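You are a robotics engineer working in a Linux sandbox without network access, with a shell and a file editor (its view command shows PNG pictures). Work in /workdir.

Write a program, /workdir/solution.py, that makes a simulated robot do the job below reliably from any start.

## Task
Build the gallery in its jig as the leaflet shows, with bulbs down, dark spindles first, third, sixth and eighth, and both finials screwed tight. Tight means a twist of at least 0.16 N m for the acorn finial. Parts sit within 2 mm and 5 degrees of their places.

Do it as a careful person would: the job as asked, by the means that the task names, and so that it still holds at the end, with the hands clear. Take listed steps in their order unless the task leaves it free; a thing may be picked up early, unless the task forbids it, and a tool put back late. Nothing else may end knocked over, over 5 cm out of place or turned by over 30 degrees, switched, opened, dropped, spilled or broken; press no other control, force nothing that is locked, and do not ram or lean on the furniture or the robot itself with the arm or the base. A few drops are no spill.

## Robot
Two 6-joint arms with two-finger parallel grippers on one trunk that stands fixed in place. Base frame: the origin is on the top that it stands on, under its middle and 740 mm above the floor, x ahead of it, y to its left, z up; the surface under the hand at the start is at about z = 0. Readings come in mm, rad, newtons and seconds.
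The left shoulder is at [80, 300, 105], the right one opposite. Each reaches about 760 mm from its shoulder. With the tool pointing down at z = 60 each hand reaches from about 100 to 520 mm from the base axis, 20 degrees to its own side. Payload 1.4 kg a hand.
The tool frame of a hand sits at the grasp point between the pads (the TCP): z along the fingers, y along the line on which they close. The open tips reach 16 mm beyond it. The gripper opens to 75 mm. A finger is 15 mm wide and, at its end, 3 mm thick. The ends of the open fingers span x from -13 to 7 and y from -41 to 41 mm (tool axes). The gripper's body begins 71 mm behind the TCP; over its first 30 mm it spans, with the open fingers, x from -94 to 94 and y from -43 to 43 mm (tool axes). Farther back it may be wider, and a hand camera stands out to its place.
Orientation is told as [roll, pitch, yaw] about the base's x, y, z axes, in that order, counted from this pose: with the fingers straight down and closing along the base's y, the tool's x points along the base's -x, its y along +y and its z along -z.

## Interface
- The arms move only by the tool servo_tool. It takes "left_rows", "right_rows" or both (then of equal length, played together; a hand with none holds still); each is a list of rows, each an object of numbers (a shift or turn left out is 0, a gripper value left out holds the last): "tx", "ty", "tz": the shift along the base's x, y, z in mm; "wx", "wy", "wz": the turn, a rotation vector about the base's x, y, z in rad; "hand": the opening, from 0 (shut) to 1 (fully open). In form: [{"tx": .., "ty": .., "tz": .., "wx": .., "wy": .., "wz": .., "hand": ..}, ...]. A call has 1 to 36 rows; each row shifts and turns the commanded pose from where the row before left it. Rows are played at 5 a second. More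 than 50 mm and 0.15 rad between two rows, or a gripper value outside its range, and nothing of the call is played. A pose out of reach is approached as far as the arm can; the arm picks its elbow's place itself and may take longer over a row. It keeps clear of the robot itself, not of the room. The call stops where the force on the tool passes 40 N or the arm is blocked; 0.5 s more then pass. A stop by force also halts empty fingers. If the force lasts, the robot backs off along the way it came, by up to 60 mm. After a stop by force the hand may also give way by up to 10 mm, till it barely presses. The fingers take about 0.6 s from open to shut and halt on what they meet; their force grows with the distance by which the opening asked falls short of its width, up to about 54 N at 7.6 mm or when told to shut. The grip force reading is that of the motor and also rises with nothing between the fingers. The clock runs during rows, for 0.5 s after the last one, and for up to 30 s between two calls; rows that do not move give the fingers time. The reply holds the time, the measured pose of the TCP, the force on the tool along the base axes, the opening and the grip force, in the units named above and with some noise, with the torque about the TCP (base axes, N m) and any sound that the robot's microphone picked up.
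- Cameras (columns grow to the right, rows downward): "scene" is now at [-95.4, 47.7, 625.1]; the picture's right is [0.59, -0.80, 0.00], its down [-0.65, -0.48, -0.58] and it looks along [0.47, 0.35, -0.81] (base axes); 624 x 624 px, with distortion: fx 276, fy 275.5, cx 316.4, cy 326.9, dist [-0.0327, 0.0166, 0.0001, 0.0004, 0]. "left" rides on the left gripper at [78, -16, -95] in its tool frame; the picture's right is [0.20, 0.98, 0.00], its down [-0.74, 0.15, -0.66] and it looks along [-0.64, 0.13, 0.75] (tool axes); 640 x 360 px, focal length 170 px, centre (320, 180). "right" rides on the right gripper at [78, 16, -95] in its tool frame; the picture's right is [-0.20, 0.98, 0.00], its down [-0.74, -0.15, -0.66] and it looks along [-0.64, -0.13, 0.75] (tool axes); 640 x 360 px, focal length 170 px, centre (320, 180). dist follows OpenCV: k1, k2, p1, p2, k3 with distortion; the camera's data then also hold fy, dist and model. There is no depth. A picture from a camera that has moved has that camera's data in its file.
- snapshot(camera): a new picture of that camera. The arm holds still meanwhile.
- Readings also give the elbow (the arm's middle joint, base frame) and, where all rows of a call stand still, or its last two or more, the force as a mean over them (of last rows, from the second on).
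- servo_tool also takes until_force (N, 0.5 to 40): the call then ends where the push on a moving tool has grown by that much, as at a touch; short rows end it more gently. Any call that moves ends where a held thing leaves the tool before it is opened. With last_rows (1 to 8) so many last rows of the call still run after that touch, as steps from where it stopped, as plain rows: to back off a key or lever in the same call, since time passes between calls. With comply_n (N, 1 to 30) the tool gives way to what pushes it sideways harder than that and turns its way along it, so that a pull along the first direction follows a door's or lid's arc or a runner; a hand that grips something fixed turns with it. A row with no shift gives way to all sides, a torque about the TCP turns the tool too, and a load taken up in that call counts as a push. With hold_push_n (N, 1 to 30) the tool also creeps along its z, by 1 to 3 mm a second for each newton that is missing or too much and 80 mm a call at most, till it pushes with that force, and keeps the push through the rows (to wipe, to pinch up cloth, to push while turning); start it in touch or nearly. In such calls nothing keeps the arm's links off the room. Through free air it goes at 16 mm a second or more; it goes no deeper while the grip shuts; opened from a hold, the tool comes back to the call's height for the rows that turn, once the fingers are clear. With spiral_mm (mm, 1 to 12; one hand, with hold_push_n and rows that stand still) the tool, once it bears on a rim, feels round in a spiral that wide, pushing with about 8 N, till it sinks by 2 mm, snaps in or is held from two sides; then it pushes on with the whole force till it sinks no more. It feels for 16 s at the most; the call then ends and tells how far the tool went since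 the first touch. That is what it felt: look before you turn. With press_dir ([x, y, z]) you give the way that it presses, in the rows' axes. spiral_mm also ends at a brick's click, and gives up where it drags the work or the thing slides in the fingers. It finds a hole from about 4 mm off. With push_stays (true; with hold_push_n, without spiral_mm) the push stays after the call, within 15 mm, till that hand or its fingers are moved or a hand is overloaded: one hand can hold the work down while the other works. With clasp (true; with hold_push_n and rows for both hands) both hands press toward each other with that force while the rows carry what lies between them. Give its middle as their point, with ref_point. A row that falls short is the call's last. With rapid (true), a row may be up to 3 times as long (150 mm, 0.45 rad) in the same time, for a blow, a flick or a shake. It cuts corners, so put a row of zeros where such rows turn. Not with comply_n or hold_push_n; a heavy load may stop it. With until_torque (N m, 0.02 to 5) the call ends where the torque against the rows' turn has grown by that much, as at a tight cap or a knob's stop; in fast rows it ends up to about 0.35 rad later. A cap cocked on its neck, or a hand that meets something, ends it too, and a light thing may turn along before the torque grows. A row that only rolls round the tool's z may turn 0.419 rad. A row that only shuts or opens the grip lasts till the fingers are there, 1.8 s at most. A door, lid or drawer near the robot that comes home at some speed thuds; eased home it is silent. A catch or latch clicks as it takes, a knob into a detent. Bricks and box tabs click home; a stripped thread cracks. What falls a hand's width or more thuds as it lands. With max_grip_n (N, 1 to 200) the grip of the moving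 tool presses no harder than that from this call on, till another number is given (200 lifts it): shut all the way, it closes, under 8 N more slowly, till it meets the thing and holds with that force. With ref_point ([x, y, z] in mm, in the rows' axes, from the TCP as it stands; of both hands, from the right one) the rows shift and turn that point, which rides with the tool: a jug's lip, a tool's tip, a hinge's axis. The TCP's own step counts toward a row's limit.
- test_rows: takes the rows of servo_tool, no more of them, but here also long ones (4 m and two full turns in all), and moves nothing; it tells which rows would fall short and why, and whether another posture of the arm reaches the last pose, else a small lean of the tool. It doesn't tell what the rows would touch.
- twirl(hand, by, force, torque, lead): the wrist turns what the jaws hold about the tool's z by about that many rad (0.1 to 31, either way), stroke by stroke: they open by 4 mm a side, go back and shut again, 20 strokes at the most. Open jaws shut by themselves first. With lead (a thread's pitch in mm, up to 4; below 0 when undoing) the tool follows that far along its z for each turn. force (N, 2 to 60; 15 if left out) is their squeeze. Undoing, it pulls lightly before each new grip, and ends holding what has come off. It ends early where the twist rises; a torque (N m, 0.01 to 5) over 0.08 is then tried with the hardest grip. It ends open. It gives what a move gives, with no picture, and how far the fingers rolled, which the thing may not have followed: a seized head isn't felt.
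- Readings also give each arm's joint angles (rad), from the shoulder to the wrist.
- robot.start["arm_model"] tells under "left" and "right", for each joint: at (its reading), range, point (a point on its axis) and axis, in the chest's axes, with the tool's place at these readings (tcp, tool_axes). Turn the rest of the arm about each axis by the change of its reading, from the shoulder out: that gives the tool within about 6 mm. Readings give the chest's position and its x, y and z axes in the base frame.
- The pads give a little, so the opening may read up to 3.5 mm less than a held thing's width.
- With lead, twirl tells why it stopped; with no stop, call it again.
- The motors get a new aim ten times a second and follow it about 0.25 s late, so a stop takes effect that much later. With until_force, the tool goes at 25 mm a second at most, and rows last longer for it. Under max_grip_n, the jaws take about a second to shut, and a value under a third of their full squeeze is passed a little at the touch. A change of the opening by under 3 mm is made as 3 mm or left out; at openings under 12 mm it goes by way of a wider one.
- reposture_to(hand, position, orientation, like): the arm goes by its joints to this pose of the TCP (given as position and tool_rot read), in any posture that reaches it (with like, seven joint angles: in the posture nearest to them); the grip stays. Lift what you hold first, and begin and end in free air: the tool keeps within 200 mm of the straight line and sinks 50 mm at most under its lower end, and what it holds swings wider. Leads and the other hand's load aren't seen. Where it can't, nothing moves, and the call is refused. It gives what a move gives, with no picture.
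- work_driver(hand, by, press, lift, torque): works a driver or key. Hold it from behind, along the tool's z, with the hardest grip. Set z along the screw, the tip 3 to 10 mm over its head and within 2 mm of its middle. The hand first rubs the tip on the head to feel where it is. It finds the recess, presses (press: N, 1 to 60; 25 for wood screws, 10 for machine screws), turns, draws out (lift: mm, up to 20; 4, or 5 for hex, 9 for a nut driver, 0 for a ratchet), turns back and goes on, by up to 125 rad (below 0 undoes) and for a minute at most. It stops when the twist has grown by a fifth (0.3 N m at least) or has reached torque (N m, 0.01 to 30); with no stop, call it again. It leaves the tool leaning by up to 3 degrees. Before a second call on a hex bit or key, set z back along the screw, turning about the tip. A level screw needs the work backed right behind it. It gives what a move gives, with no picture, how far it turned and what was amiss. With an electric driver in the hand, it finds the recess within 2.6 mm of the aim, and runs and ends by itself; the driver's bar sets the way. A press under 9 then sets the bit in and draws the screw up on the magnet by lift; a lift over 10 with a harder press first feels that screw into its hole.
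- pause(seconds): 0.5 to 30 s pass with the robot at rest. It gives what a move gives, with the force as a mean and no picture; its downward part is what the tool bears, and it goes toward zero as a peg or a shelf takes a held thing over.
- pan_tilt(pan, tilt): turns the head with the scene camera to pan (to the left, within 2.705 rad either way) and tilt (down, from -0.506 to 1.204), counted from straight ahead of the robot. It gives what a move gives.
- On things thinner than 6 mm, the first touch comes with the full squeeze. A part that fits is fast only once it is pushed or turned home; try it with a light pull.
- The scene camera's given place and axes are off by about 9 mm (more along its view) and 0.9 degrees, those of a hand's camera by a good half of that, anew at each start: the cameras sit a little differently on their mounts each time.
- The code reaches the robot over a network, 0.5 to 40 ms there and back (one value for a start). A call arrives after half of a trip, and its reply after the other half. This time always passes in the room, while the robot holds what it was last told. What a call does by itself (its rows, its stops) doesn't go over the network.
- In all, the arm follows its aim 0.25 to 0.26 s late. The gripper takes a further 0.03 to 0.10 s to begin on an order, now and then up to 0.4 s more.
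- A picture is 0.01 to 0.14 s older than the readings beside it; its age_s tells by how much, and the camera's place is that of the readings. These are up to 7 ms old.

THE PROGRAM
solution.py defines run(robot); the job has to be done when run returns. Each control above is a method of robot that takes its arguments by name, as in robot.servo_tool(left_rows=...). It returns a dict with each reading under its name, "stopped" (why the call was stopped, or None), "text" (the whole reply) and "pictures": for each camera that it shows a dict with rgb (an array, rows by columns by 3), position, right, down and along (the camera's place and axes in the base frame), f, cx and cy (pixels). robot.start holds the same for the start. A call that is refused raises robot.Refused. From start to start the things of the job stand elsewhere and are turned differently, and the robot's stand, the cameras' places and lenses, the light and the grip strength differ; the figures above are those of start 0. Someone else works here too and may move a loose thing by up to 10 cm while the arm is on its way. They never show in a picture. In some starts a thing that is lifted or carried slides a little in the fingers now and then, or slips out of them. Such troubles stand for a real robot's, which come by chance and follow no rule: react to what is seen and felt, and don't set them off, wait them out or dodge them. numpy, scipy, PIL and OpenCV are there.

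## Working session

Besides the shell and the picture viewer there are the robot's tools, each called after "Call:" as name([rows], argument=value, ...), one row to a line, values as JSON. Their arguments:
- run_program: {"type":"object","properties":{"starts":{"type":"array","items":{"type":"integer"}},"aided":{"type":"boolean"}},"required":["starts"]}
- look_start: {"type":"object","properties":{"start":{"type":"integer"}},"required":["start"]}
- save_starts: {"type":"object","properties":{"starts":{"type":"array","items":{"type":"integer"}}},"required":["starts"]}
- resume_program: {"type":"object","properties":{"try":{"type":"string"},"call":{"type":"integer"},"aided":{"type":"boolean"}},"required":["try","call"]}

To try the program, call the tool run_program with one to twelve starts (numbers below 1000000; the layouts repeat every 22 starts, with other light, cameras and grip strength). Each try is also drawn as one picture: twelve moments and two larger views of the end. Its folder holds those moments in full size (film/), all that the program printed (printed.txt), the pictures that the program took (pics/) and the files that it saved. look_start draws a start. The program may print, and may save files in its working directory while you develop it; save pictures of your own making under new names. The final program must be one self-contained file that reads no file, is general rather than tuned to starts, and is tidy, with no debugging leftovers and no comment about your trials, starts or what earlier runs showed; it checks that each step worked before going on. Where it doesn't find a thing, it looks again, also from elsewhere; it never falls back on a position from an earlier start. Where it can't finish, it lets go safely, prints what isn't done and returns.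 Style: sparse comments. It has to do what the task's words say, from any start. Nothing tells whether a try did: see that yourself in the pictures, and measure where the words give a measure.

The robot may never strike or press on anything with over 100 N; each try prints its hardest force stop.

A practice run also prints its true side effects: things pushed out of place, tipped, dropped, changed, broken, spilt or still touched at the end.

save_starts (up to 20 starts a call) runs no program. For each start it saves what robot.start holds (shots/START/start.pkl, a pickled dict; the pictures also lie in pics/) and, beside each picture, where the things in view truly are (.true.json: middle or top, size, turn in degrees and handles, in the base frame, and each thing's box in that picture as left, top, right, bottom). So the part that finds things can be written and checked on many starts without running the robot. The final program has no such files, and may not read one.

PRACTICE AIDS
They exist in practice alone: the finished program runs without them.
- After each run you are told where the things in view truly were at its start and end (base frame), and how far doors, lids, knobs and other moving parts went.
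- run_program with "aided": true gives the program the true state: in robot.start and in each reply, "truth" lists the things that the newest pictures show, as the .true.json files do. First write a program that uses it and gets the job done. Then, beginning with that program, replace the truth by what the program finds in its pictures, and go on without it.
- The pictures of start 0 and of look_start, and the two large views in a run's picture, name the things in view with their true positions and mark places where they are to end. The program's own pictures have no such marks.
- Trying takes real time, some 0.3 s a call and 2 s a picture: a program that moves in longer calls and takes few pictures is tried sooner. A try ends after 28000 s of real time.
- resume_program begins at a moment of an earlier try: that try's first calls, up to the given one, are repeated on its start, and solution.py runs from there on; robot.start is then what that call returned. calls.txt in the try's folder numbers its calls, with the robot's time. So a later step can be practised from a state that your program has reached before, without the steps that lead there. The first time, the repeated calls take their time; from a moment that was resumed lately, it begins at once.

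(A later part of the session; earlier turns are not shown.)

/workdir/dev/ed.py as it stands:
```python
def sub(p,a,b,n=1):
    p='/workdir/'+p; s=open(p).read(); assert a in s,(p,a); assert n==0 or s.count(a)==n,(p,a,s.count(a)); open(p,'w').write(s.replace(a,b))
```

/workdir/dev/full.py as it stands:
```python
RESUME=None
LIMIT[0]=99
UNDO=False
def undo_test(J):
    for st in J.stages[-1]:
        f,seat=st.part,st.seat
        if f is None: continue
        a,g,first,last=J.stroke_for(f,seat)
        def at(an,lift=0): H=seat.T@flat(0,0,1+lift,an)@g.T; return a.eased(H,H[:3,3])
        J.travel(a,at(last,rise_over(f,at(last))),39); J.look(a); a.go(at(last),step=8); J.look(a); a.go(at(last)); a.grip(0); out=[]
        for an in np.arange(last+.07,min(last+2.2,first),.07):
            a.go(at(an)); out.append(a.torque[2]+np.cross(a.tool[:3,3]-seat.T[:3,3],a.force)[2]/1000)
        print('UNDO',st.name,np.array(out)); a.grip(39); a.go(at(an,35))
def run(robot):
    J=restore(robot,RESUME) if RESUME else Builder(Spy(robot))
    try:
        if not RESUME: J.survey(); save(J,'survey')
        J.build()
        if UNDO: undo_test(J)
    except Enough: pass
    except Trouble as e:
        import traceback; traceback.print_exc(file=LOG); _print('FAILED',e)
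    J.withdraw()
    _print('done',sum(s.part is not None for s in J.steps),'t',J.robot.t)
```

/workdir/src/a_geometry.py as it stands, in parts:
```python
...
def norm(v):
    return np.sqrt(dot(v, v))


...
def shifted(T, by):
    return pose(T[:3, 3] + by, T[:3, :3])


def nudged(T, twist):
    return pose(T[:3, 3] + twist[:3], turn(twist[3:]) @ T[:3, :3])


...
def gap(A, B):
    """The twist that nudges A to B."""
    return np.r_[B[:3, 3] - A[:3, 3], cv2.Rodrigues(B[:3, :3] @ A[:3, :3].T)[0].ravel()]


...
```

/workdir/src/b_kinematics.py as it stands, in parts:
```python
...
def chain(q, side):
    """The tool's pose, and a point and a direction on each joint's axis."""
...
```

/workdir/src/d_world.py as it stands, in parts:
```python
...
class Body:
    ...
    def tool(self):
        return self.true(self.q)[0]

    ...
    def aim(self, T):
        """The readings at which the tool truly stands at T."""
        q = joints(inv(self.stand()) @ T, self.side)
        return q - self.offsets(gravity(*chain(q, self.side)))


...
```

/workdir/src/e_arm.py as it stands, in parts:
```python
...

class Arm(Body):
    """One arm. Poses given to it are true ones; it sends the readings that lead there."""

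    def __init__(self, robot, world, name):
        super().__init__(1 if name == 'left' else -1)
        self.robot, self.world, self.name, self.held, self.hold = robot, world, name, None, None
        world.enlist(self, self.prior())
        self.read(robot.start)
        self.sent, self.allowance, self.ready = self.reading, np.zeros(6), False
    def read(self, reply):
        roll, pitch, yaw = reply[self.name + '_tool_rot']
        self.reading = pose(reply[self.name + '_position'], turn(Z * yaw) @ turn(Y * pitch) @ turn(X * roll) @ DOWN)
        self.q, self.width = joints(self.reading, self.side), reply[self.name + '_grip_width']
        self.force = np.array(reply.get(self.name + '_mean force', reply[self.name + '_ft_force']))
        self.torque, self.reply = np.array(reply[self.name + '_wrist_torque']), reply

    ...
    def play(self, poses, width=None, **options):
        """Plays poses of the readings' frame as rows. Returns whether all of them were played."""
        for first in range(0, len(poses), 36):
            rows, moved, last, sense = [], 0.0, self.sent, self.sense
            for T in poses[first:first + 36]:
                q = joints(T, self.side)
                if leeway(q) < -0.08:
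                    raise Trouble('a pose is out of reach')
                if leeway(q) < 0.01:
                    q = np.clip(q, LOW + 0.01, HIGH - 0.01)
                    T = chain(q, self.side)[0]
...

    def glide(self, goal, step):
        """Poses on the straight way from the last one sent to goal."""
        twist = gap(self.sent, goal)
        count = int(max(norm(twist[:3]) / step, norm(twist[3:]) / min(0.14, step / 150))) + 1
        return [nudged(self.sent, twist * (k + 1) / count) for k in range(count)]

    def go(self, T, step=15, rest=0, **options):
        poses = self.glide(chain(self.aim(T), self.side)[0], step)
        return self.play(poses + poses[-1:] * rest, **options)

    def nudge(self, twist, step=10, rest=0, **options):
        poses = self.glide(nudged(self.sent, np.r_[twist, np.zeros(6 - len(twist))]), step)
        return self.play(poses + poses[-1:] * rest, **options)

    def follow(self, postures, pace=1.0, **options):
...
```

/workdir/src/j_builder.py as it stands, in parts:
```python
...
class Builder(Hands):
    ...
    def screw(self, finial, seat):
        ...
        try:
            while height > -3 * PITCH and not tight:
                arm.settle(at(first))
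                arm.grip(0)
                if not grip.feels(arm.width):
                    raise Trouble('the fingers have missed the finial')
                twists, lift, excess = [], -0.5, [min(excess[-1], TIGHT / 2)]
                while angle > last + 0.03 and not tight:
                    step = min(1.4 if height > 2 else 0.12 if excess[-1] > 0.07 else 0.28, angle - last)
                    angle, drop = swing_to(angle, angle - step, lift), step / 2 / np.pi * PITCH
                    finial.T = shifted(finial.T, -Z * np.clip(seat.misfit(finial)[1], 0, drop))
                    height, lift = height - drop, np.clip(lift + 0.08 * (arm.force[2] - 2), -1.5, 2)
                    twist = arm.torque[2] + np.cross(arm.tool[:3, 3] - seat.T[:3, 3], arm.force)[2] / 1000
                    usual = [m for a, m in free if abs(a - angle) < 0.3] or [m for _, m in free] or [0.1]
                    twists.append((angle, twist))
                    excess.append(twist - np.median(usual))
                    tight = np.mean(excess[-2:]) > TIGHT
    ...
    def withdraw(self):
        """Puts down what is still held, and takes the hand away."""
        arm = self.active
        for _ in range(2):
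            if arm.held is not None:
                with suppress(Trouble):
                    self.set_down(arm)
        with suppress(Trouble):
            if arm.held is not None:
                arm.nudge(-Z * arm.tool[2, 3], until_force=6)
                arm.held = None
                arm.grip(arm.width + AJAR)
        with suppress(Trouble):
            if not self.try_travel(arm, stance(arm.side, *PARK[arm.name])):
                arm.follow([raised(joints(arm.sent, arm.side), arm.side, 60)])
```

Call:
run_program(starts=[44,49,50,52,53,54])

```text
start 44: the program ran to its end; ended at 1161 s after 765 calls; force stops 0; side effects: none; picture: runs/033_start44/film.png
truly, at the start (base frame, mm): gallery jig middle [235.0, 330.0, 18.0], turned -90.0 degrees; gallery foot rail middle [235.0, 550.0, 62.0], turned 0.0 degrees; gallery top rail middle [301.0, 618.0, 17.0], turned -172.0 degrees; end post middle [130.0, 781.0, 39.0], turned 89.0 degrees; end post middle [185.0, 735.0, 39.0], turned -179.0 degrees; dark spindle middle [130.0, 80.0, 51.0], turned -89.0 degrees; dark spindle middle [185.0, 81.0, 51.0], turned -89.0 degrees; dark spindle middle [240.0, 82.0, 51.0], turned -89.0 degrees; dark spindle middle [295.0, 83.0, 51.0], turned -89.0 degrees; pale spindle middle [132.0, 5.0, 51.0], turned -89.0 degrees; pale spindle middle [187.0, 6.0, 51.0], turned -89.0 degrees; pale spindle middle [242.0, 7.0, 51.0], turned -89.0 degrees; pale spindle middle [297.0, 8.0, 51.0], turned -89.0 degrees; acorn finial middle [353.0, 769.0, 25.0], turned 81.0 degrees; acorn finial middle [428.0, 757.0, 14.0], turned 68.0 degrees; gallery leaflet middle [525.0, 330.0, 133.0], turned -90.0 degrees
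truly, at the end (base frame, mm): gallery jig middle [235.0, 330.0, 18.0], turned -90.0 degrees; gallery foot rail middle [235.0, 330.0, 79.0], turned 90.0 degrees; gallery top rail middle [235.0, 331.0, 114.0], turned -90.0 degrees; end post middle [234.0, 204.0, 76.0], turned -58.0 degrees; end post middle [235.0, 457.0, 76.0], turned 174.0 degrees; dark spindle middle [235.0, 429.0, 76.0], turned 72.0 degrees; dark spindle middle [235.0, 373.0, 76.0], turned 60.0 degrees; dark spindle middle [235.0, 289.0, 76.0], turned -45.0 degrees; dark spindle middle [235.0, 232.0, 76.0], turned -60.0 degrees; pale spindle middle [235.0, 401.0, 76.0], turned 73.0 degrees; pale spindle middle [235.0, 345.0, 76.0], turned -37.0 degrees; pale spindle middle [235.0, 317.0, 76.0], turned -33.0 degrees; pale spindle middle [235.0, 261.0, 76.0], turned -46.0 degrees; acorn finial middle [235.0, 457.0, 138.0], turned -83.0 degrees; acorn finial middle [235.0, 203.0, 138.0], turned 96.0 degrees; left gallery parts board middle [235.0, 645.0, 5.0], turned -90.0 degrees
truly, parts that move: vice jaw slides from 0 (shut) to 80 (open) mm: -0 at the start, -0 to -0 on the way, -0 at the end
done 14 t 1161.0

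start 49: the program ran to its end; ended at 1187 s after 818 calls; force stops 0; side effects: none; picture: runs/033_start49/film.png
truly, at the start (base frame, mm): gallery jig middle [235.0, 330.0, 18.0], turned -90.0 degrees; gallery foot rail middle [235.0, 550.0, 62.0], turned 0.0 degrees; gallery top rail middle [294.0, 628.0, 17.0], turned 172.0 degrees; end post middle [150.0, 739.0, 39.0], turned -36.0 degrees; end post middle [213.0, 781.0, 39.0], turned 15.0 degrees; dark spindle middle [127.0, 81.0, 51.0], turned -89.0 degrees; dark spindle middle [182.0, 82.0, 51.0], turned -89.0 degrees; dark spindle middle [237.0, 83.0, 51.0], turned -89.0 degrees; dark spindle middle [292.0, 84.0, 51.0], turned -89.0 degrees; pale spindle middle [128.0, 6.0, 51.0], turned -89.0 degrees; pale spindle middle [183.0, 7.0, 51.0], turned -89.0 degrees; pale spindle middle [238.0, 8.0, 51.0], turned -89.0 degrees; pale spindle middle [293.0, 9.0, 51.0], turned -89.0 degrees; acorn finial middle [300.0, 747.0, 25.0], turned 164.0 degrees; acorn finial middle [389.0, 771.0, 25.0], turned 78.0 degrees; gallery leaflet middle [532.0, 303.0, 133.0], turned -90.0 degrees
truly, at the end (base frame, mm): gallery jig middle [235.0, 330.0, 18.0], turned -90.0 degrees; gallery foot rail middle [235.0, 330.0, 79.0], turned 90.0 degrees; gallery top rail middle [235.0, 331.0, 114.0], turned -90.0 degrees; end post middle [236.0, 457.0, 76.0], turned -38.0 degrees; end post middle [234.0, 204.0, 76.0], turned -124.0 degrees; dark spindle middle [235.0, 428.0, 76.0], turned 75.0 degrees; dark spindle middle [235.0, 373.0, 76.0], turned -15.0 degrees; dark spindle middle [235.0, 288.0, 76.0], turned -45.0 degrees; dark spindle middle [235.0, 232.0, 76.0], turned -49.0 degrees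; pale spindle middle [235.0, 401.0, 76.0], turned 69.0 degrees; pale spindle middle [235.0, 344.0, 76.0], turned -30.0 degrees; pale spindle middle [235.0, 316.0, 76.0], turned -32.0 degrees; pale spindle middle [235.0, 260.0, 76.0], turned -49.0 degrees; acorn finial middle [235.0, 457.0, 138.0], turned -2.0 degrees; acorn finial middle [235.0, 203.0, 138.0], turned -160.0 degrees; left gallery parts board middle [235.0, 645.0, 5.0], turned -90.0 degrees
truly, parts that move: vice jaw slides from 0 (shut) to 80 (open) mm: -0 at the start, -0 to -0 on the way, -0 at the end
done 14 t 1186.9

start 50: the program ran to its end; ended at 1178 s after 789 calls; force stops 0; side effects: none; picture: runs/033_start50/film.png
truly, at the start (base frame, mm): gallery jig middle [335.0, 330.0, 18.0], turned -90.0 degrees; gallery foot rail middle [335.0, 550.0, 62.0], turned 0.0 degrees; gallery top rail middle [335.0, 625.0, 17.0], turned 0.0 degrees; end post middle [218.0, 734.0, 39.0], turned -52.0 degrees; end post middle [374.0, 722.0, 39.0], turned 29.0 degrees; dark spindle middle [235.0, 90.0, 51.0], turned -90.0 degrees; dark spindle middle [290.0, 90.0, 51.0], turned -90.0 degrees; dark spindle middle [345.0, 90.0, 51.0], turned -90.0 degrees; dark spindle middle [400.0, 90.0, 51.0], turned -90.0 degrees; pale spindle middle [235.0, 15.0, 51.0], turned -90.0 degrees; pale spindle middle [290.0, 15.0, 51.0], turned -90.0 degrees; pale spindle middle [345.0, 15.0, 51.0], turned -90.0 degrees; pale spindle middle [400.0, 15.0, 51.0], turned -90.0 degrees; acorn finial middle [528.0, 743.0, 14.0], turned -70.0 degrees; acorn finial middle [450.0, 705.0, 25.0], turned -180.0 degrees; gallery leaflet middle [627.0, 411.0, 133.0], turned -89.0 degrees
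truly, at the end (base frame, mm): gallery jig middle [335.0, 330.0, 18.0], turned -90.0 degrees; gallery foot rail middle [335.0, 330.0, 79.0], turned 90.0 degrees; gallery top rail middle [335.0, 330.0, 114.0], turned 90.0 degrees; end post middle [336.0, 457.0, 76.0], turned -50.0 degrees; end post middle [335.0, 203.0, 76.0], turned -95.0 degrees; dark spindle middle [335.0, 428.0, 76.0], turned 45.0 degrees; dark spindle middle [335.0, 372.0, 76.0], turned 45.0 degrees; dark spindle middle [335.0, 288.0, 76.0], turned -60.0 degrees; dark spindle middle [335.0, 232.0, 76.0], turned -60.0 degrees; pale spindle middle [335.0, 400.0, 76.0], turned -15.0 degrees; pale spindle middle [335.0, 344.0, 76.0], turned -46.0 degrees; pale spindle middle [335.0, 316.0, 76.0], turned -46.0 degrees; pale spindle middle [335.0, 260.0, 76.0], turned -45.0 degrees; acorn finial middle [335.0, 203.0, 138.0], turned 19.0 degrees; acorn finial middle [335.0, 457.0, 138.0], turned 10.0 degrees; left gallery parts board middle [335.0, 645.0, 5.0], turned -90.0 degrees
truly, parts that move: vice jaw slides from 0 (shut) to 80 (open) mm: -0 at the start, -0 to -0 on the way, -0 at the end; vice screw bar turns from 0 (shut) to 200 (open) degrees: -0 at the start, -0 to -0 on the way, -0 at the end
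done 14 t 1177.7

start 52: the program ran to its end; ended at 929 s after 643 calls; force stops 0; side effects: none; picture: runs/033_start52/film.png
truly, at the start (base frame, mm): gallery jig middle [335.0, 330.0, 18.0], turned -90.0 degrees; gallery foot rail middle [295.0, 546.0, 62.0], turned -172.0 degrees; gallery top rail middle [335.0, 625.0, 17.0], turned 0.0 degrees; end post middle [219.0, 722.0, 39.0], turned -121.0 degrees; end post middle [439.0, 786.0, 39.0], turned 58.0 degrees; dark spindle middle [235.0, 90.0, 51.0], turned -90.0 degrees; dark spindle middle [290.0, 90.0, 51.0], turned -90.0 degrees; dark spindle middle [345.0, 90.0, 51.0], turned -90.0 degrees; dark spindle middle [400.0, 90.0, 51.0], turned -90.0 degrees; pale spindle middle [235.0, 15.0, 51.0], turned -90.0 degrees; pale spindle middle [290.0, 15.0, 51.0], turned -90.0 degrees; pale spindle middle [345.0, 15.0, 51.0], turned -90.0 degrees; pale spindle middle [400.0, 15.0, 51.0], turned -90.0 degrees; acorn finial middle [386.0, 768.0, 25.0], turned 4.0 degrees; acorn finial middle [488.0, 745.0, 25.0], turned -140.0 degrees; gallery leaflet middle [631.0, 286.0, 133.0], turned -90.0 degrees
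truly, at the end (base frame, mm): gallery jig middle [335.0, 330.0, 18.0], turned -90.0 degrees; gallery foot rail middle [335.0, 330.0, 79.0], turned -90.0 degrees; gallery top rail middle [335.0, 331.0, 114.0], turned 90.0 degrees; end post middle [336.0, 458.0, 76.0], turned -135.0 degrees; end post middle [335.0, 204.0, 76.0], turned -68.0 degrees; dark spindle middle [335.0, 428.0, 76.0], turned 46.0 degrees; dark spindle middle [335.0, 372.0, 76.0], turned -30.0 degrees; dark spindle middle [335.0, 288.0, 76.0], turned -61.0 degrees; dark spindle middle [335.0, 232.0, 76.0], turned -60.0 degrees; pale spindle middle [335.0, 400.0, 76.0], turned -15.0 degrees; pale spindle middle [335.0, 344.0, 76.0], turned -43.0 degrees; pale spindle middle [335.0, 316.0, 76.0], turned -46.0 degrees; pale spindle middle [335.0, 260.0, 76.0], turned -45.0 degrees; acorn finial middle [335.0, 457.0, 138.0], turned -171.0 degrees; acorn finial middle [488.0, 745.0, 25.0], turned -140.0 degrees; left gallery parts board middle [335.0, 645.0, 5.0], turned -90.0 degrees
truly, parts that move: vice jaw slides from 0 (shut) to 80 (open) mm: -0 at the start, -0 to -0 on the way, -0 at the end; vice screw bar turns from 0 (shut) to 200 (open) degrees: -0 at the start, -0 to -0 on the way, -0 at the end
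FAILED a finial does not get tight
done 12 t 928.7

start 53: the program ran to its end; ended at 1132 s after 777 calls; force stops 0; side effects: none; picture: runs/033_start53/film.png
truly, at the start (base frame, mm): gallery jig middle [235.0, 330.0, 18.0], turned -90.0 degrees; gallery foot rail middle [235.0, 550.0, 62.0], turned 0.0 degrees; gallery top rail middle [235.0, 625.0, 17.0], turned 0.0 degrees; end post middle [149.0, 764.0, 39.0], turned -47.0 degrees; end post middle [247.0, 680.0, 39.0], turned 5.0 degrees; dark spindle middle [135.0, 90.0, 51.0], turned -90.0 degrees; dark spindle middle [190.0, 90.0, 51.0], turned -90.0 degrees; dark spindle middle [245.0, 90.0, 51.0], turned -90.0 degrees; dark spindle middle [300.0, 90.0, 51.0], turned -90.0 degrees; pale spindle middle [135.0, 15.0, 51.0], turned -90.0 degrees; pale spindle middle [190.0, 15.0, 51.0], turned -90.0 degrees; pale spindle middle [245.0, 15.0, 51.0], turned -90.0 degrees; pale spindle middle [300.0, 15.0, 51.0], turned -90.0 degrees; acorn finial middle [349.0, 779.0, 25.0], turned 135.0 degrees; acorn finial middle [350.0, 705.0, 25.0], turned -180.0 degrees; gallery leaflet middle [525.0, 343.0, 133.0], turned -92.0 degrees
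truly, at the end (base frame, mm): gallery jig middle [235.0, 330.0, 18.0], turned -90.0 degrees; gallery foot rail middle [235.0, 330.0, 79.0], turned 90.0 degrees; gallery top rail middle [235.0, 331.0, 114.0], turned 90.0 degrees; end post middle [235.0, 204.0, 76.0], turned 167.0 degrees; end post middle [235.0, 458.0, 76.0], turned -7.0 degrees; dark spindle middle [235.0, 428.0, 76.0], turned 72.0 degrees; dark spindle middle [235.0, 372.0, 76.0], turned -30.0 degrees; dark spindle middle [235.0, 288.0, 76.0], turned -90.0 degrees; dark spindle middle [235.0, 232.0, 76.0], turned -60.0 degrees; pale spindle middle [235.0, 400.0, 76.0], turned 75.0 degrees; pale spindle middle [235.0, 344.0, 76.0], turned -15.0 degrees; pale spindle middle [235.0, 316.0, 76.0], turned -15.0 degrees; pale spindle middle [235.0, 260.0, 76.0], turned -45.0 degrees; acorn finial middle [235.0, 203.0, 138.0], turned -114.0 degrees; acorn finial middle [235.0, 457.0, 138.0], turned 23.0 degrees; left gallery parts board middle [235.0, 645.0, 5.0], turned -90.0 degrees
truly, parts that move: vice jaw slides from 0 (shut) to 80 (open) mm: -0 at the start, -0 to -0 on the way, -0 at the end
done 14 t 1131.9

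start 54: the program ran to its end; ended at 1186 s after 816 calls; force stops 0; side effects: none; picture: runs/033_start54/film.png
truly, at the start (base frame, mm): gallery jig middle [335.0, 330.0, 18.0], turned -90.0 degrees; gallery foot rail middle [335.0, 550.0, 62.0], turned 0.0 degrees; gallery top rail middle [335.0, 625.0, 17.0], turned 0.0 degrees; end post middle [129.0, 681.0, 11.0], turned 91.0 degrees; end post middle [292.0, 755.0, 39.0], turned -150.0 degrees; dark spindle middle [235.0, 90.0, 51.0], turned -90.0 degrees; dark spindle middle [290.0, 90.0, 51.0], turned -90.0 degrees; dark spindle middle [345.0, 90.0, 51.0], turned -90.0 degrees; dark spindle middle [400.0, 90.0, 51.0], turned -90.0 degrees; pale spindle middle [235.0, 15.0, 51.0], turned -90.0 degrees; pale spindle middle [290.0, 15.0, 51.0], turned -90.0 degrees; pale spindle middle [345.0, 15.0, 51.0], turned -90.0 degrees; pale spindle middle [400.0, 15.0, 51.0], turned -90.0 degrees; acorn finial middle [417.0, 730.0, 25.0], turned -121.0 degrees; acorn finial middle [488.0, 749.0, 25.0], turned -172.0 degrees; gallery leaflet middle [619.0, 334.0, 133.0], turned -91.0 degrees
truly, at the end (base frame, mm): gallery jig middle [335.0, 330.0, 18.0], turned -90.0 degrees; gallery foot rail middle [335.0, 330.0, 79.0], turned 90.0 degrees; gallery top rail middle [335.0, 330.0, 114.0], turned 90.0 degrees; end post middle [336.0, 457.0, 76.0], turned 173.0 degrees; end post middle [335.0, 203.0, 76.0], turned 85.0 degrees; dark spindle middle [335.0, 428.0, 76.0], turned 45.0 degrees; dark spindle middle [335.0, 372.0, 76.0], turned -45.0 degrees; dark spindle middle [335.0, 288.0, 76.0], turned -60.0 degrees; dark spindle middle [335.0, 232.0, 76.0], turned -58.0 degrees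; pale spindle middle [335.0, 400.0, 76.0], turned -15.0 degrees; pale spindle middle [335.0, 344.0, 76.0], turned -45.0 degrees; pale spindle middle [335.0, 316.0, 76.0], turned -45.0 degrees; pale spindle middle [335.0, 260.0, 76.0], turned -44.0 degrees; acorn finial middle [335.0, 457.0, 138.0], turned 74.0 degrees; acorn finial middle [335.0, 203.0, 138.0], turned -29.0 degrees; left gallery parts board middle [335.0, 645.0, 5.0], turned -90.0 degrees
truly, parts that move: vice jaw slides from 0 (shut) to 80 (open) mm: -0 at the start, -0 to -0 on the way, -0 at the end; vice screw bar turns from 0 (shut) to 200 (open) degrees: -0 at the start, -0 to -0 on the way, -0 at the end
done 14 t 1186.0
```

```bash
cd /workdir; python dev/brief.py 033 | cut -c1-900
```

```text
== 033_start44
 survey  call 48 t 167 fo t0 p4 l6 m96; sp t20 p4 l5 m95; sp t10 p4 l5 m88; sp t10 p4 l5 m89; sp t10 p4 l5 m91; sp t10 p4 l5 m95; sp t10 p4 l5 m91; sp t10 p4 l5 m90; sp t20 p4 l5 m92; po t20 p18 l5 m86; po t20 p18 l6 m73; INSPECT n11 max 0.8 0.8 to t10 p7 l5 m92;
 fi t30 p4 l6 m95; left tilt 0 span 4.20 tw 0.14 0.23 0.37 0.42
 fi~ t-100 STOP
  ! VERIFY finial False 0.17
  ! Trying again: the finial is not where it was.
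 fi~ t50 p3 l5 m95; left tilt 0 span 3.00 tw 0.31 0.25 0.41 0.43 INSPECT n14 max 1.0 0.7
== 033_start49
 survey  call 48 t 166 fo t0 p11 l10 LEFT 6.7 m96; sp t20 p4 l5 m92; sp t10 p4 l5 m91; sp t20 p5 l6 m95; sp t10 p4 l5 m90; sp t10 p5 l5 m92; sp t10 p4 l5 m96; sp t20 p4 l5 m95; sp t30 p6 l6 m97; po t30 p16 l5 m88; po t30 p22 l5 m72; INSPECT n11 max 0.7 0.4 to t10 p9 l5 m86;
 fi t30 p3 l5 m97; left tilt 0 span 3.30
  ! Trying again: a move was refused (row 1 steps farther than a row can; nothing moved).
 left tilt 0 span 3.60
  ! VERIFY finial True 0.84
 tw 0.13 0.08 0.33 0.39
 fi t30 p3 l5 m86; left tilt 10 span 2.55 tw 0.30 0.37 0.34 0.37 INSPECT n14 max 1.0 0.9
== 033_start50
 survey  call 53 t 179 fo t10 p4 l6 m94; sp t10 p4 l5 m89; sp t20 p4 l5 m86; sp t10 p4 l5 m81; sp t20 p4 l5 m89; sp t20 p5 l5 m93; sp t20 p4 l5 m94; sp t20 p4 l5 m89; sp t30 p4 l5 m93; po t20 p18 l6 m81; po t30 p19 l7 m75; INSPECT n11 max 0.5 1.4 to t10 p7 l5 m77;
 fi t30 p4 l5 m95; left tilt 10 span 3.15 tw 0.20 0.28 0.41 0.51
 fi~ t130 STOP p3 l4 m84;
 fi~ t70 p3 l5 m87; left tilt 0 span 4.05
  ! [779] left hand out of reach, approached as far as the arm can: row 1 (row 1: the arm can't take that pose from this posture; short by 0.0 mm and 0.052 rad)
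 tw 0.30 0.25 0.34 0.63 INSPECT n14 max 0.7 1.0
== 033_start52
 survey  call 53 t 177 fo t10 p4 l6 m95; sp t10 p4 l5 m92; sp t20 p4 l5 m93; sp t20 p4 l5 m93; sp t20 p5 l5 m94; sp t20 p4 l5 m90; sp t20 p4 l5 m94; sp t20 p5 l6 m91; sp t30 p4 l5 m95; po t20 p17 l5 m89; po t50 p18 l5 m87; INSPECT n11 max 0.6 0.7 to t10 p7 l5 m91;
 fi t40 p12 l10 m81; left tilt 10 span 2.70
  ! Trying again: a move was refused (row 1 steps farther than a row can; nothing moved).
 left tilt 10 span 2.70
  ! Trying again: a move was refused (row 1 steps farther than a row can; nothing moved).
 left tilt 10 span 2.70
  ! Trying again: a move was refused (row 1 steps farther than a row can; nothing moved).
 left tilt 10 span 2.70
  ! Trying again: a move was refused (row 1 steps farther than a row can; nothing moved).
 left tilt 10 span 2.70
  ! Trying again: a move was refused (row 1 steps farther than a row can; nothing moved).
  ! Traceback (most recent call last):
  ! <run_path>.Trouble: a finial does not get tight

== 033_start53
 survey  call 48 t 168 fo t0 p5 l6 m94; sp t20 p4 l5 m96; sp t10 p7 l8 LEFT 2.0 m85; sp t10 p4 l5 m96; sp t10 p4 l5 m92; sp t10 p4 l5 m86; sp t10 p4 l5 m93; sp t10 p4 l5 m90; sp t20 p4 l5 m96; po t20 p21 l9 m87; po t20 p21 l9 m78; INSPECT n11 max 0.7 1.0 to t0 p7 l5 m89;
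 fi t20 p5 l7 m92; left tilt 0 span 4.20 tw 0.18 0.26 0.35 0.45
 fi t30 p4 l6 m94; left tilt 0 span 4.20 tw 0.20 0.25 0.40 0.49
  ! VERIFY spindle True 0.90
  ! VERIFY spindle True 0.78
  ! VERIFY post True 0.79
 INSPECT n14 max 0.7 0.9
== 033_start54
 survey  call 49 t 171 fo t10 p5 l6 m95; sp t10 p5 l5 m93; sp t20 p4 l5 m98; sp t10 p5 l5 m96; sp t20 p4 l5 m96; sp t20 p4 l5 m93; sp t20 p4 l5 m91; sp t20 p7 l7 m96; sp t30 p5 l5 m97; po~ t50 p20 l5 m72; po t30 p18 l5 m78; INSPECT n11 max 1.0 1.3 to t10 p7 l5 m87;
 fi t30 p3 l5 m94; left tilt 10 span 2.70 tw 0.11 0.22 0.34 0.39
 fi t40 p3 l5 m84; left tilt 10 span 2.85 tw 0.23 0.28 0.37 0.45 INSPECT n14 max 1.0 1.3
```

```bash
cd /workdir; d=runs/033_start52; n=$(grep -n "PLAN finial" $d/log.txt | head -1 | cut -d: -f1); sed -n "$n,\$p" $d/log.txt | cut -c1-170 | grep -v "^   screw" | head -70
```

```text
PLAN finial [384. 771.  25.] lean 1 left tilt 40 cost 0.7 z [ 0.41  0.51 -0.76] yz -0.00 direct 0.1s
  look 78 [414] t602 [-0.3  0.1 -0.1 -0.2  0.5  0.6] fi95 fi90 bo100 
  look 79 [416] t603 [-0.3  0.1  0.1 -0.4  0.   0.9] fi97 fi95 bo89 
  look 80 [425] t613 [ 0.3 -0.3  0.2 -0.   0.5  0.1] ji92 fo67 to64 po74 *fi100 fi87 sp90 sp92 sp96 le83 bo100 [-0.3 -0.1 -0.2 -0.2  3.7  0.2]
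  look 81 [427] t615 [ 0.  -0.2  0.   0.2 -0.1 -0.7] ji95 fo65 to76 po75 *fi100 fi92 sp92 sp96 sp92 sp90 le81 bo94 [ 0.  -0.  -0.   0.2  2.5 -0.1]
    press [429] to z 144.8 miss [  3.3  -0.4   4.2 -11.  -10.3  -8.3] F [-0. -1.  8.] w 26.8
  look 82 [431] t618 [ 0.2 -0.3  0.2 -0.8 -1.  -0. ] ji91 fo70 to78 po73 *fi100 fi93 sp90 sp91 sp92 le86 bo88 [ 0.  -0.  -0.   0.8  1.8 -0.7]
    press [436] to z 145.2 miss [  3.8   0.7   4.4   0.1 -17.4  -3.2] F [ 2. -1.  8.] w 26.8
  look 83 [438] t623 [ 0.1 -0.1  0.1 -0.3 -0.5 -0.6] ji90 fo61 to73 po72 *fi100 fi93 sp92 sp96 sp100 le86 bo90 [ 0.1 -0.  -0.   0.6  1.7 -0.5]
    press [442] to z 143.6 miss [  4.6   0.7   5.7  -2.1 -18.7  -7.7] F [-1. -2.  8.] w 26.8
  look 84 [444] t628 [-0.1  0.3  0.   1.   0.3  2.5] ji94 fo62 to68 po70 *fi100 fi88 sp87 sp91 sp92 sp99 le78 bo94 [ 0.  -0.  -0.1  0.7  1.9 -0.6]
    press [446] to z 143.5 miss [-0.5 -1.4  1.9 -9.9  4.7 -8.5] F [ 0. -0.  7.] w 26.8
  look 85 [448] t631 [ 0.2 -0.7 -0.3 -1.3  0.9 -3.9] ji97 fo63 to63 po79 *fi100 fi90 sp91 sp85 sp92 sp96 le81 bo97 [ 0.1 -0.   0.1 -0.5 -1.5  0.4]
    press [450] to z 144.4 miss [  3.6  -0.5   5.1  -1.  -15.6  -6. ] F [ 1. -1.  7.] w 26.8
    press [451] to z 141.9 miss [  8.5   0.7   7.1   3.6 -41.3  -7.5] F [-2. -2.  5.] w 26.8
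    press [452] to z 139.4 miss [ 11.4   2.4   9.1   5.8 -56.3  -5.3] F [-1. -2. 10.] w 26.8
  look 86 [454] t637 [-0.  -0.1  0.1  0.6 -0.5  0.5] ji93 fo56 to73 po77 *fi100 fi87 sp95 sp92 sp100 le81 bo94 [ 0.   0.  -0.  -0.2 -0.7  0.2]
    press [457] to z 144.1 miss [  3.   -0.2   4.6  -0.5 -18.3  -4.4] F [-4. -3.  4.] w 26.8
    press [458] to z 141.6 miss [  6.5  -0.8   6.9  -0.7 -34.6  -7.9] F [-2. -1.  6.] w 26.8
    press [459] to z 139.1 miss [  6.8  -1.7   5.9  -6.6 -29.6 -11.3] F [-3. -4.  6.] w 26.8
    press [460] to z 141.0 miss [ 1.5 -1.7  3.6 -6.2  2.2 -9.1] F [-3. -0. 11.] w 26.8
    press [461] to z 146.1 miss [-0.1 -0.6 -0.7 -9.4 -0.  -4.8] F [-2. -4. -4.] w 26.8
  look 87 [464] t646 [ 0.6 -0.1 -0.2 -0.8 -0.   1.3] ji96 to69 po72 fi81 fi88 sp100 sp85 le89 bo100 
LETGO finial left 0.1 [0.48 0.18 0.01] match 0.81
STROKE left tilt 10 span 2.70
  look 88 [468] t653 [ 0.4  0.5 -0.2 -0.1 -0.2  1.7] ji88 fo62 to77 po92 fi96 fi91 le80 bo68 
  look 89 [470] t655 [ 0.1 -0.9  0.2  0.1 -0.5 -2. ] ji86 fo60 to78 po89 fi96 fi91 sp90 sp76 sp79 bo78 
  look 90 [479] t670 [ 0.6 -0.7  0.1 -0.8 -1.3 -0.8] ji85 fo77 to72 po84 fi92 fi96 sp91 sp98 sp86 bo76 
  look 91 [487] t685 [ 0.6 -0.4  0.  -0.3 -1.2 -0.5] ji84 fo74 to72 po85 fi92 fi92 sp88 sp72 sp79 bo76 
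  look 92 [496] t700 [ 0.5 -0.4  0.1  0.7 -1.1 -0.7] ji81 fo72 to75 po68 fi92 fi93 sp88 sp93 sp88 bo78 
  look 93 [503] t714 [ 0.5 -0.3  0.3 -0.6 -1.5  1.1] ji85 fo74 to70 po82 fi97 fi92 sp81 sp97 sp89 bo78 
  look 94 [511] t728 [ 0.6 -0.4 -0.   0.1 -1.  -1.7] ji81 fo74 to75 po86 fi91 fi92 sp88 sp71 sp82 bo75 
  look 95 [518] t742 [ 0.7 -0.7  0.   0.2 -1.2 -1.9] ji83 fo77 to72 po94 fi91 fi93 sp81 sp93 sp89 bo78 
  look 96 [525] t756 [ 0.5 -0.7  0.3 -0.4 -1.5 -1.1] ji83 fo84 to71 po86 fi95 fi93 sp91 sp78 sp76 bo78 
  look 97 [532] t769 [ 0.8 -0.4  0.   0.2 -1.1 -0.4] ji82 fo72 to72 po86 fi94 fi91 sp88 sp97 sp89 bo75 
  look 98 [540] t784 [ 0.4 -0.3  0.2  0.2 -0.6 -0.5] ji81 fo72 to79 po77 fi89 fi91 sp95 sp93 sp85 bo71 
Trying again: a move was refused (row 1 steps farther than a row can; nothing moved).
STROKE left tilt 10 span 2.70
  look 99 [548] t794 [-0.1 -0.   0.2  0.7 -0.2 -0.2] ji89 fo31 to79 po89 fi93 fi89 bo78 
  look 100 [550] t796 [-0.  -0.8  0.2 -0.8 -0.2 -2.1] ji85 fo72 to78 po86 fi87 fi92 sp90 sp76 sp58 bo72 
  look 101 [558] t810 [-0.  -0.3  0.4  0.2 -1.3 -2.1] ji84 fo49 to81 po82 fi86 fi93 sp97 sp76 sp87 bo76 
Trying again: a move was refused (row 1 steps farther than a row can; nothing moved).
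STROKE left tilt 10 span 2.70
  look 102 [568] t821 [-0.2 -0.7  0.4  0.5 -0.5 -2.9] ji96 fo56 to79 po85 fi95 fi93 bo81 
  look 103 [570] t823 [-0.1 -0.2  0.  -0.5  0.5  0. ] ji86 fo70 to78 po81 fi88 fi95 sp80 sp90 sp82 bo77 
  look 104 [578] t837 [-0.1 -0.7  0.2 -0.9 -0.3 -2.9] ji85 fo74 to89 po94 fi85 fi92 sp77 sp85 sp59 bo73 
  look 105 [585] t851 [-0.2 -0.6  0.5  0.8 -1.1 -4.1] ji83 fo67 to83 po80 fi92 fi91 sp90 sp64 sp88 bo75 
Trying again: a move was refused (row 1 steps farther than a row can; nothing moved).
STROKE left tilt 10 span 2.70
  look 106 [593] t861 [-0.1 -0.5  0.3  0.1 -0.5 -2.1] ji95 fo42 to85 po93 fi93 fi88 bo68 
  look 107 [595] t862 [-0.1 -0.2  0.2 -0.  -0.2 -0.4] ji88 fo63 to81 po81 fi85 fi91 sp94 sp68 sp74 bo75 
  look 108 [603] t877 [-0.1 -0.3  0.5 -0.1 -1.  -1.7] ji81 fo72 to86 po94 fi89 fi90 sp87 sp76 sp76 bo66 
  look 109 [610] t891 [-0.3 -0.9  0.5  0.3 -0.6 -3.5] ji84 fo60 to84 po92 fi93 fi92 sp86 sp78 sp87 bo75 
Trying again: a move was refused (row 1 steps farther than a row can; nothing moved).
STROKE left tilt 10 span 2.70
  look 110 [620] t902 [-0.1 -0.8  0.5  0.3 -1.2 -3.4] ji94 fo56 to79 po91 fi92 fi90 bo75 
  look 111 [622] t904 [-0.3 -0.   0.3 -0.3  0.3  0.6] ji89 fo65 to82 po90 fi89 fi90 sp85 sp83 sp74 bo73 
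  look 112 [630] t918 [-0.1 -0.6  0.3  0.6 -0.5 -2. ] ji87 fo60 to89 po87 fi92 fi92 sp53 sp83 sp77 bo79 
Trying again: a move was refused (row 1 steps farther than a row can; nothing moved).
Traceback (most recent call last):
  File "solution.py", line 2100, in run
    J.build()
    ~~~~~~~^^
  File "solution.py", line 1919, in build
    self.complete(stage)
    ~~~~~~~~~~~~~^^^^^^^
  File "solution.py", line 1901, in complete
    (self.fasten if part.kind == 'finial' else self.install)(part, step.seat)
    ~~~~~~~~~~~~~~~~~~~~~~~~~~~~~~~~~~~~~~~~~~~~~~~~~~~~~~~~^^^^^^^^^^^^^^^^^
  File "solution.py", line 2045, in g
```

```bash
cd /workdir; d=runs/033_start49; n=$(grep -n "PLAN foot" $d/log.txt | head -1 | cut -d: -f1); sed -n "$n,\$p" $d/log.txt | cut -c1-170 | head -26; d=runs/033_start50; grep -n -B12 -A6 "out of reach" $d/log.txt | cut -c1-170;  d=runs/033_start53; grep -n -B16 "left 2.0" $d/log.txt | cut -c1-170
```

```text
PLAN foot rail [237. 546.  62.] lean 0 left tilt 0 cost 0.0 z [ 0.  0. -1.] yz 0.00 direct 0.1s
  look 13 [50] t187 [ 0.1 -0.1 -0.1 -0.3 -0.6  2.6] ji95 fo96 to89 po91 po74 fi95 fi95 le82 bo80 
  look 14 [53] t190 [-0.3 -0.2 -0.1 -1.5 -0.3 -0.2] ji92 fo98 to66 po84 po70 fi98 fi94 le100 bo87 
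  look 15 [55] t191 [ 0.2  0.1 -0.3 -0.7 -0.3 -1. ] ji83 fo92 to49 po82 po87 fi96 fi96 le100 bo87 
  look 16 [62] t201 [-0.2  0.3  0.4  0.7  0.   2.3] ji92 *fo91 to64 le80 bo100 [-0.3 -0.1 -1.  -2.4 -7.4 -1.8]
  look 17 [64] t203 [-0.1 -0.   0.  -0.5  0.8 -0.2] ji99 *fo94 to48 le84 bo100 [ 0.1  0.  -0.1 -1.5  1.3 -1.3]
    press [70] to z 50.2 miss [ 0.3  1.3  0.9  7.9 -1.2 -0.6] F [-3.  3. -2.] w 35.8
    press [71] to z 47.7 miss [ 0.2  0.6  1.3  3.4 -8.6  1.9] F [2. 1. 2.] w 35.8
    press [72] to z 44.0 miss [ 0.   1.5  3.9  4.6 -7.2  3.2] F [ 1.  4. 18.] w 35.8
    press [73] to z 51.0 miss [-0.2  0.5 -1.7  5.1 -4.7  1.1] F [-2.  0. -4.] w 35.8
  look 18 [74] t211 [-0.1  0.   0.1  0.9 -1.3 -0.1] ji100 *fo94 to59 le80 [ 0.2  0.  -0.1 -0.6 18.8 -0.1]
    press [75] to z 44.6 miss [-0.2  0.7  3.4 -2.4 -5.4 -1. ] F [ 1.  5. 18.] w 35.8
    press [76] to z 51.1 miss [-0.2  0.5 -0.9 -0.4 -1.4  0.9] F [ 0.  0. -3.] w 35.8
  look 19 [77] t213 [-0.  -0.   0.2  0.  -1.2 -0. ] ji96 *fo98 to59 le85 [ 0.2 -0.  -0.1 -0.7 13.5  0.2]
    press [78] to z 45.3 miss [ 0.6  0.   3.  -2.2 -5.9 -1.2] F [ 2.  6. 13.] w 35.8
    press [79] to z 51.4 miss [ 0.4  0.6 -0.7 -2.3 -3.9  2.8] F [-1.  1. -4.] w 35.8
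  look 20 [80] t216 [-0.2 -0.1  0.2 -0.7 -0.5 -0.7] ji99 *fo94 to48 le84 [ 0.1 -0.  -0.1 -0.7 13.   0.8]
    press [81] to z 45.6 miss [ 0.   0.8  2.8  2.8 -4.1 -2.4] F [ 2.  6. 13.] w 35.8
    press [82] to z 51.5 miss [-0.   0.7 -1.1  4.8 -2.9 -4.5] F [-3.  0. -4.] w 35.8
  look 21 [83] t218 [-0.1  0.   0.  -0.2  0.1  0.9] ji99 *fo92 le84 [ 0.2  0.  -0.  -0.8 21.2 -0.7]
    press [84] to z 53.1 miss [-0.7  0.5 -0.3 -1.8 -0.2 -1.4] F [ 2.  1. -1.] w 35.8
  look 22 [87] t222 [-0.1 -0.2  0.  -0.9 -0.  -1. ] ji96 fo96 le76 
LETGO foot rail left 6.7 [0.26 1.42 0.  ] match 0.96
CHECKPOINT foot rail call 87 t 222
PLAN spindle [126.  81.  51.] lean 0 left tilt 20 cost 0.2 z [ 0.09 -0.33 -0.94] yz -0.00 direct 0.1s
  look 23 [91] t231 [ 0.  -0.4  0.6  2.  -2.2 -7.1] ji49 fo89 st95 sp100 sp90 sp85 sp98 sp81 sp92 sp89 sp96 le100 
439-   screw [763] az 4.46 twist 0.079 prev excess 0.020 z 0.28 lift -1.0 [-2.8  2.4  0. ] 26.5 tips 4.5
440-   screw [764] az 4.18 twist 0.050 prev excess 0.009 z 0.24 lift -1.2 [-0.8 -0.4  1. ] 26.5 tips 4.4
441-   screw [765] az 3.90 twist 0.080 prev excess -0.024 z 0.19 lift -1.3 [ 1.9 -0.6  4.1] 26.5 tips 4.2
442-   screw [766] az 3.62 twist 0.018 prev excess 0.002 z 0.15 lift -1.1 [ 3.7 -1.4  4.7] 26.5 tips 4.3
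443-   screw [767] az 3.34 twist 0.069 prev excess -0.060 z 0.10 lift -0.9 [ 2.9 -1.7  2.8] 26.5 tips 4.6
444-   screw [768] az 3.06 twist 0.090 prev excess -0.009 z 0.06 lift -0.8 [ 0.6 -0.2  0.2] 26.5 tips 4.6
445-   screw [769] az 2.78 twist 0.137 prev excess 0.019 z 0.01 lift -1.0 [ 3.7 -3.1  2.3] 26.5 tips 4.6
446-   screw [770] az 2.50 twist 0.300 prev excess 0.060 z -0.03 lift -1.0 [ 4.1 -2.   1.8] 26.2 tips 4.6
447-   screw [771] az 2.38 twist 0.250 prev excess 0.227 z -0.08 lift -1.0 [ 3.  -3.   1.8] 26.0 tips 4.6
448-  look 127 [774] t1156 [ 0.2  0.8 -0.7  3.1  0.3  1.4] ji84 to85 po88 fi81 st92 le87 bo83 
449-   screw [777] az 6.30 twist 0.349 prev excess 0.140 z -0.10 lift -0.5 [-4.1 -0.8  0.9] 26.0 tips 4.4
450-   screw [778] az 6.18 twist 0.630 prev excess 0.273 z -0.12 lift -0.6 [-4.5  1.2  0.3] 26.0 tips 4.3
451:  [779] left hand out of reach, approached as far as the arm can: row 1 (row 1: the arm can't take that pose from this posture; short by 0.0 mm and 0.052 rad)
452-  look 128 [781] t1163 [ 0.8  0.5 -0.6 -0.4  1.7  3.3] ji81 to87 po30 fi100 fi77 st97 le74 
453-CHECKPOINT finial 1 call 781 t 1163
454-  look 129 [784] t1169 [ 0.3 -0.2 -0.1 -0.5  0.8 -0.4] ji75 fo76 to59 po72 fi65 fi57 st94 sp83 sp80 sp76 sp81 sp73 sp69 sp95 sp53 le97 
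455-  look 130 [786] t1172 [ 0.3 -0.1 -0.1 -0.7  0.3  1.5] ji71 fo77 to57 po62 po76 fi86 fi90 st96 sp82 sp70 sp64 sp91 sp67 sp88 sp67 sp66 le100 bo84 
456-  look 131 [788] t1175 [ 0.4 -0.1 -0.5  0.1  2.6 -0.4] ji86 fo77 to89 po76 fi78 sp94 sp62 sp92 sp43 sp87 le96 bo88 
457-INSPECT fl 0.4 0.1 | s1 0.2 0.1 | s2 0.3 -0.1 | s3 0.5 -0.3 | s4 0.5 -0.4 | s5 0.5 -0.4 | s6 0.2 -0.4 | s7 0.1 -0.2 | s8 0.1 -0.1 | e1 0.7 1.0 | e2 0.3 0.5 | tl 0.6 0
64-    press [123] to z 110.5 miss [-0.3 -1.1 -0.2 -6.1 -3.3 -1.5] F [1. 1. 1.] w 12.6
65-    press [124] to z 104.8 miss [-0.3 -2.   2.4 -2.9 -7.  -1.4] F [ 1.  1. 14.] w 12.6
66-    press [125] to z 109.7 miss [-0.3 -1.1 -0.4 -3.  -7.   0.6] F [-3. -1. -2.] w 12.6
67-  look 29 [126] t284 [-0.  -0.2  0.1 -0.6 -1.   0.1] ji98 fo86 to91 fi94 fi88 *sp69 sp93 le76 bo97 [ 1.5 -0.2 -0.3  2.  26.1 -0.1]
68-  also 29 [126] t284 [ 0.  -0.2  0.1 -0.6 -1.   0. ] ji98 fo86 to91 fi94 fi88 *sp76 sp93 le76 bo97 [-0.1 -0.1  2.8 -0.1 -0.4  0. ]
69-  also 29 [126] t284 [-0.  -0.2  0.1 -0.6 -1.   0.1] ji98 fo86 to91 fi94 fi88 *sp56 sp93 le76 bo97 [ 0.   0.   0.   0.1  0.  -0. ]
70-  also 29 [126] t284 [ 0.  -0.2  0.1 -0.6 -1.   0. ] ji98 fo86 to91 fi94 fi88 *sp76 sp93 le76 bo97 [-0.2 -0.   3.5 -0.4  8.6  0.3]
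71-    press [127] to z 104.0 miss [-0.4 -1.6  2.9 -5.  -4.4 -4.6] F [-1.  1. 15.] w 12.6
72-    press [128] to z 109.5 miss [-0.1 -0.9 -0.2 -5.  -0.4 -1.8] F [-2. -2. -2.] w 12.6
73-  look 30 [129] t288 [-0.1  0.   0.1  0.  -0.4 -0.4] ji95 fo94 to91 fi97 fi93 *sp73 sp90 le73 bo97 [ 1.3 -0.1 -0.1  1.2 24.9  1.4]
74-  also 30 [129] t288 [-0.1  0.   0.1  0.1 -0.4 -0.4] ji95 fo93 to91 fi97 fi93 *sp80 sp90 le73 bo97 [-0.3 -0.1  2.9  0.5 -1.6  0.5]
75-  also 30 [129] t288 [-0.1  0.   0.1  0.1 -0.4 -0.4] ji95 fo94 to91 fi97 fi93 *sp70 sp90 le73 bo97 [-0.  -0.   0.  -0.   0.  -0.1]
76-  also 30 [129] t288 [-0.1  0.   0.1  0.1 -0.4 -0.4] ji95 fo93 to91 fi97 fi93 *sp82 sp90 le73 bo97 [-0.4 -0.1  3.6  0.8  8.   0.6]
77-    press [130] to z 103.8 miss [  0.1  -1.4   3.3 -15.5  -5.9  -6.3] F [ 0.  1. 12.] w 12.6
78-    press [131] to z 109.1 miss [  0.7  -1.7  -0.6 -10.2  -5.5  -6.5] F [2. 1. 2.] w 12.6
79-  look 31 [134] t294 [-0.1  0.3  0.   1.1  0.6  1.8] ji95 fo92 to98 po100 fi91 sp85 sp93 le68 bo100 
80:LETGO spindle left 2.0 [ 0.58 -0.55  0.01] match 0.85
```

```bash
cd /workdir; cat > /tmp/e1.py <<'E'
exec(open('/workdir/dev/ed.py').read())
sub('src/e_arm.py','''    def glide(self, goal, step):
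        """Poses on the straight way from the last one sent to goal."""
        twist = gap(self.sent, goal)
        count = int(max(norm(twist[:3]) / step, norm(twist[3:]) / min(0.14, step / 150))) + 1
        return [nudged(self.sent, twist * (k + 1) / count) for k in range(count)]

    def go(self, T, step=15, rest=0, **options):
        poses = self.glide(chain(self.aim(T), self.side)[0], step)
        return self.play(poses + poses[-1:] * rest, **options)

    def nudge(self, twist, step=10, rest=0, **options):
        poses = self.glide(nudged(self.sent, np.r_[twist, np.zeros(6 - len(twist))]), step)
        return self.play(poses + poses[-1:] * rest, **options)
''','''    def go(self, T, step=15, **options):
        return self.play(glide(self.sent, chain(self.aim(T), self.side)[0], step), **options)
''')
sub('src/e_arm.py','''class Arm(Body):''','''def glide(start, goal, step):
    """Poses on the straight way from start to goal."""
    twist = gap(start, goal)
    count = int(max(norm(twist[:3]) / step, norm(twist[3:]) / min(0.146, step / 150))) + 1
    return [nudged(start, twist * (k + 1) / count) for k in range(count)]


class Arm(Body):''')
sub('src/e_arm.py','''        for first in range(0, len(poses), 36):''','''        poses = [T for start, goal in zip([self.sent, *poses], poses) for T in glide(start, goal, 48)]
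        for first in range(0, len(poses), 36):''')
sub('src/j_builder.py',"arm.nudge(-Z * arm.tool[2, 3], until_force=6)","arm.go(shifted(arm.tool, -Z * arm.tool[2, 3]), step=10, until_force=6)")
sub('src/j_builder.py',"step = min(1.4 if height > 2 else 0.12 if excess[-1] > 0.07 else 0.28, angle - last)","step = min(1.4 if height > 2 else np.interp(excess[-1], (0.06, 0.08, 0.25), (0.28, 0.12, 0.07)), angle - last)")
E
python /tmp/e1.py; grep -n "nudge(\|rest=" src/*.py dev/exp_base.py dev/full.py; python dev/build.py devlib.py exp_base.py full.py; timeout 500 python dev/mock.py 8 2>&1 | tail -4
```

```text
PLAN finial [488. 745.  25.] lean 0 left tilt 40 cost 0.7 z [ 0.49  0.41 -0.77] yz 0.00 direct 0.0s
STROKE left tilt 0 span 4.05
INSPECT fl 0.0 0.0 | s1 0.0 0.0 | s2 0.0 0.0 | s3 0.0 0.0 | s4 0.0 0.0 | s5 0.0 0.0 | s6 0.0 0.0 | s7 0.0 0.0 | s8 0.0 0.0 | e1 0.0 0.0 | e2 0.0 0.0 | tl 0.0 0.0 | f1 0.0 0.3 | f2 0.0 0.3
time 767 calls 519 looks 104
```

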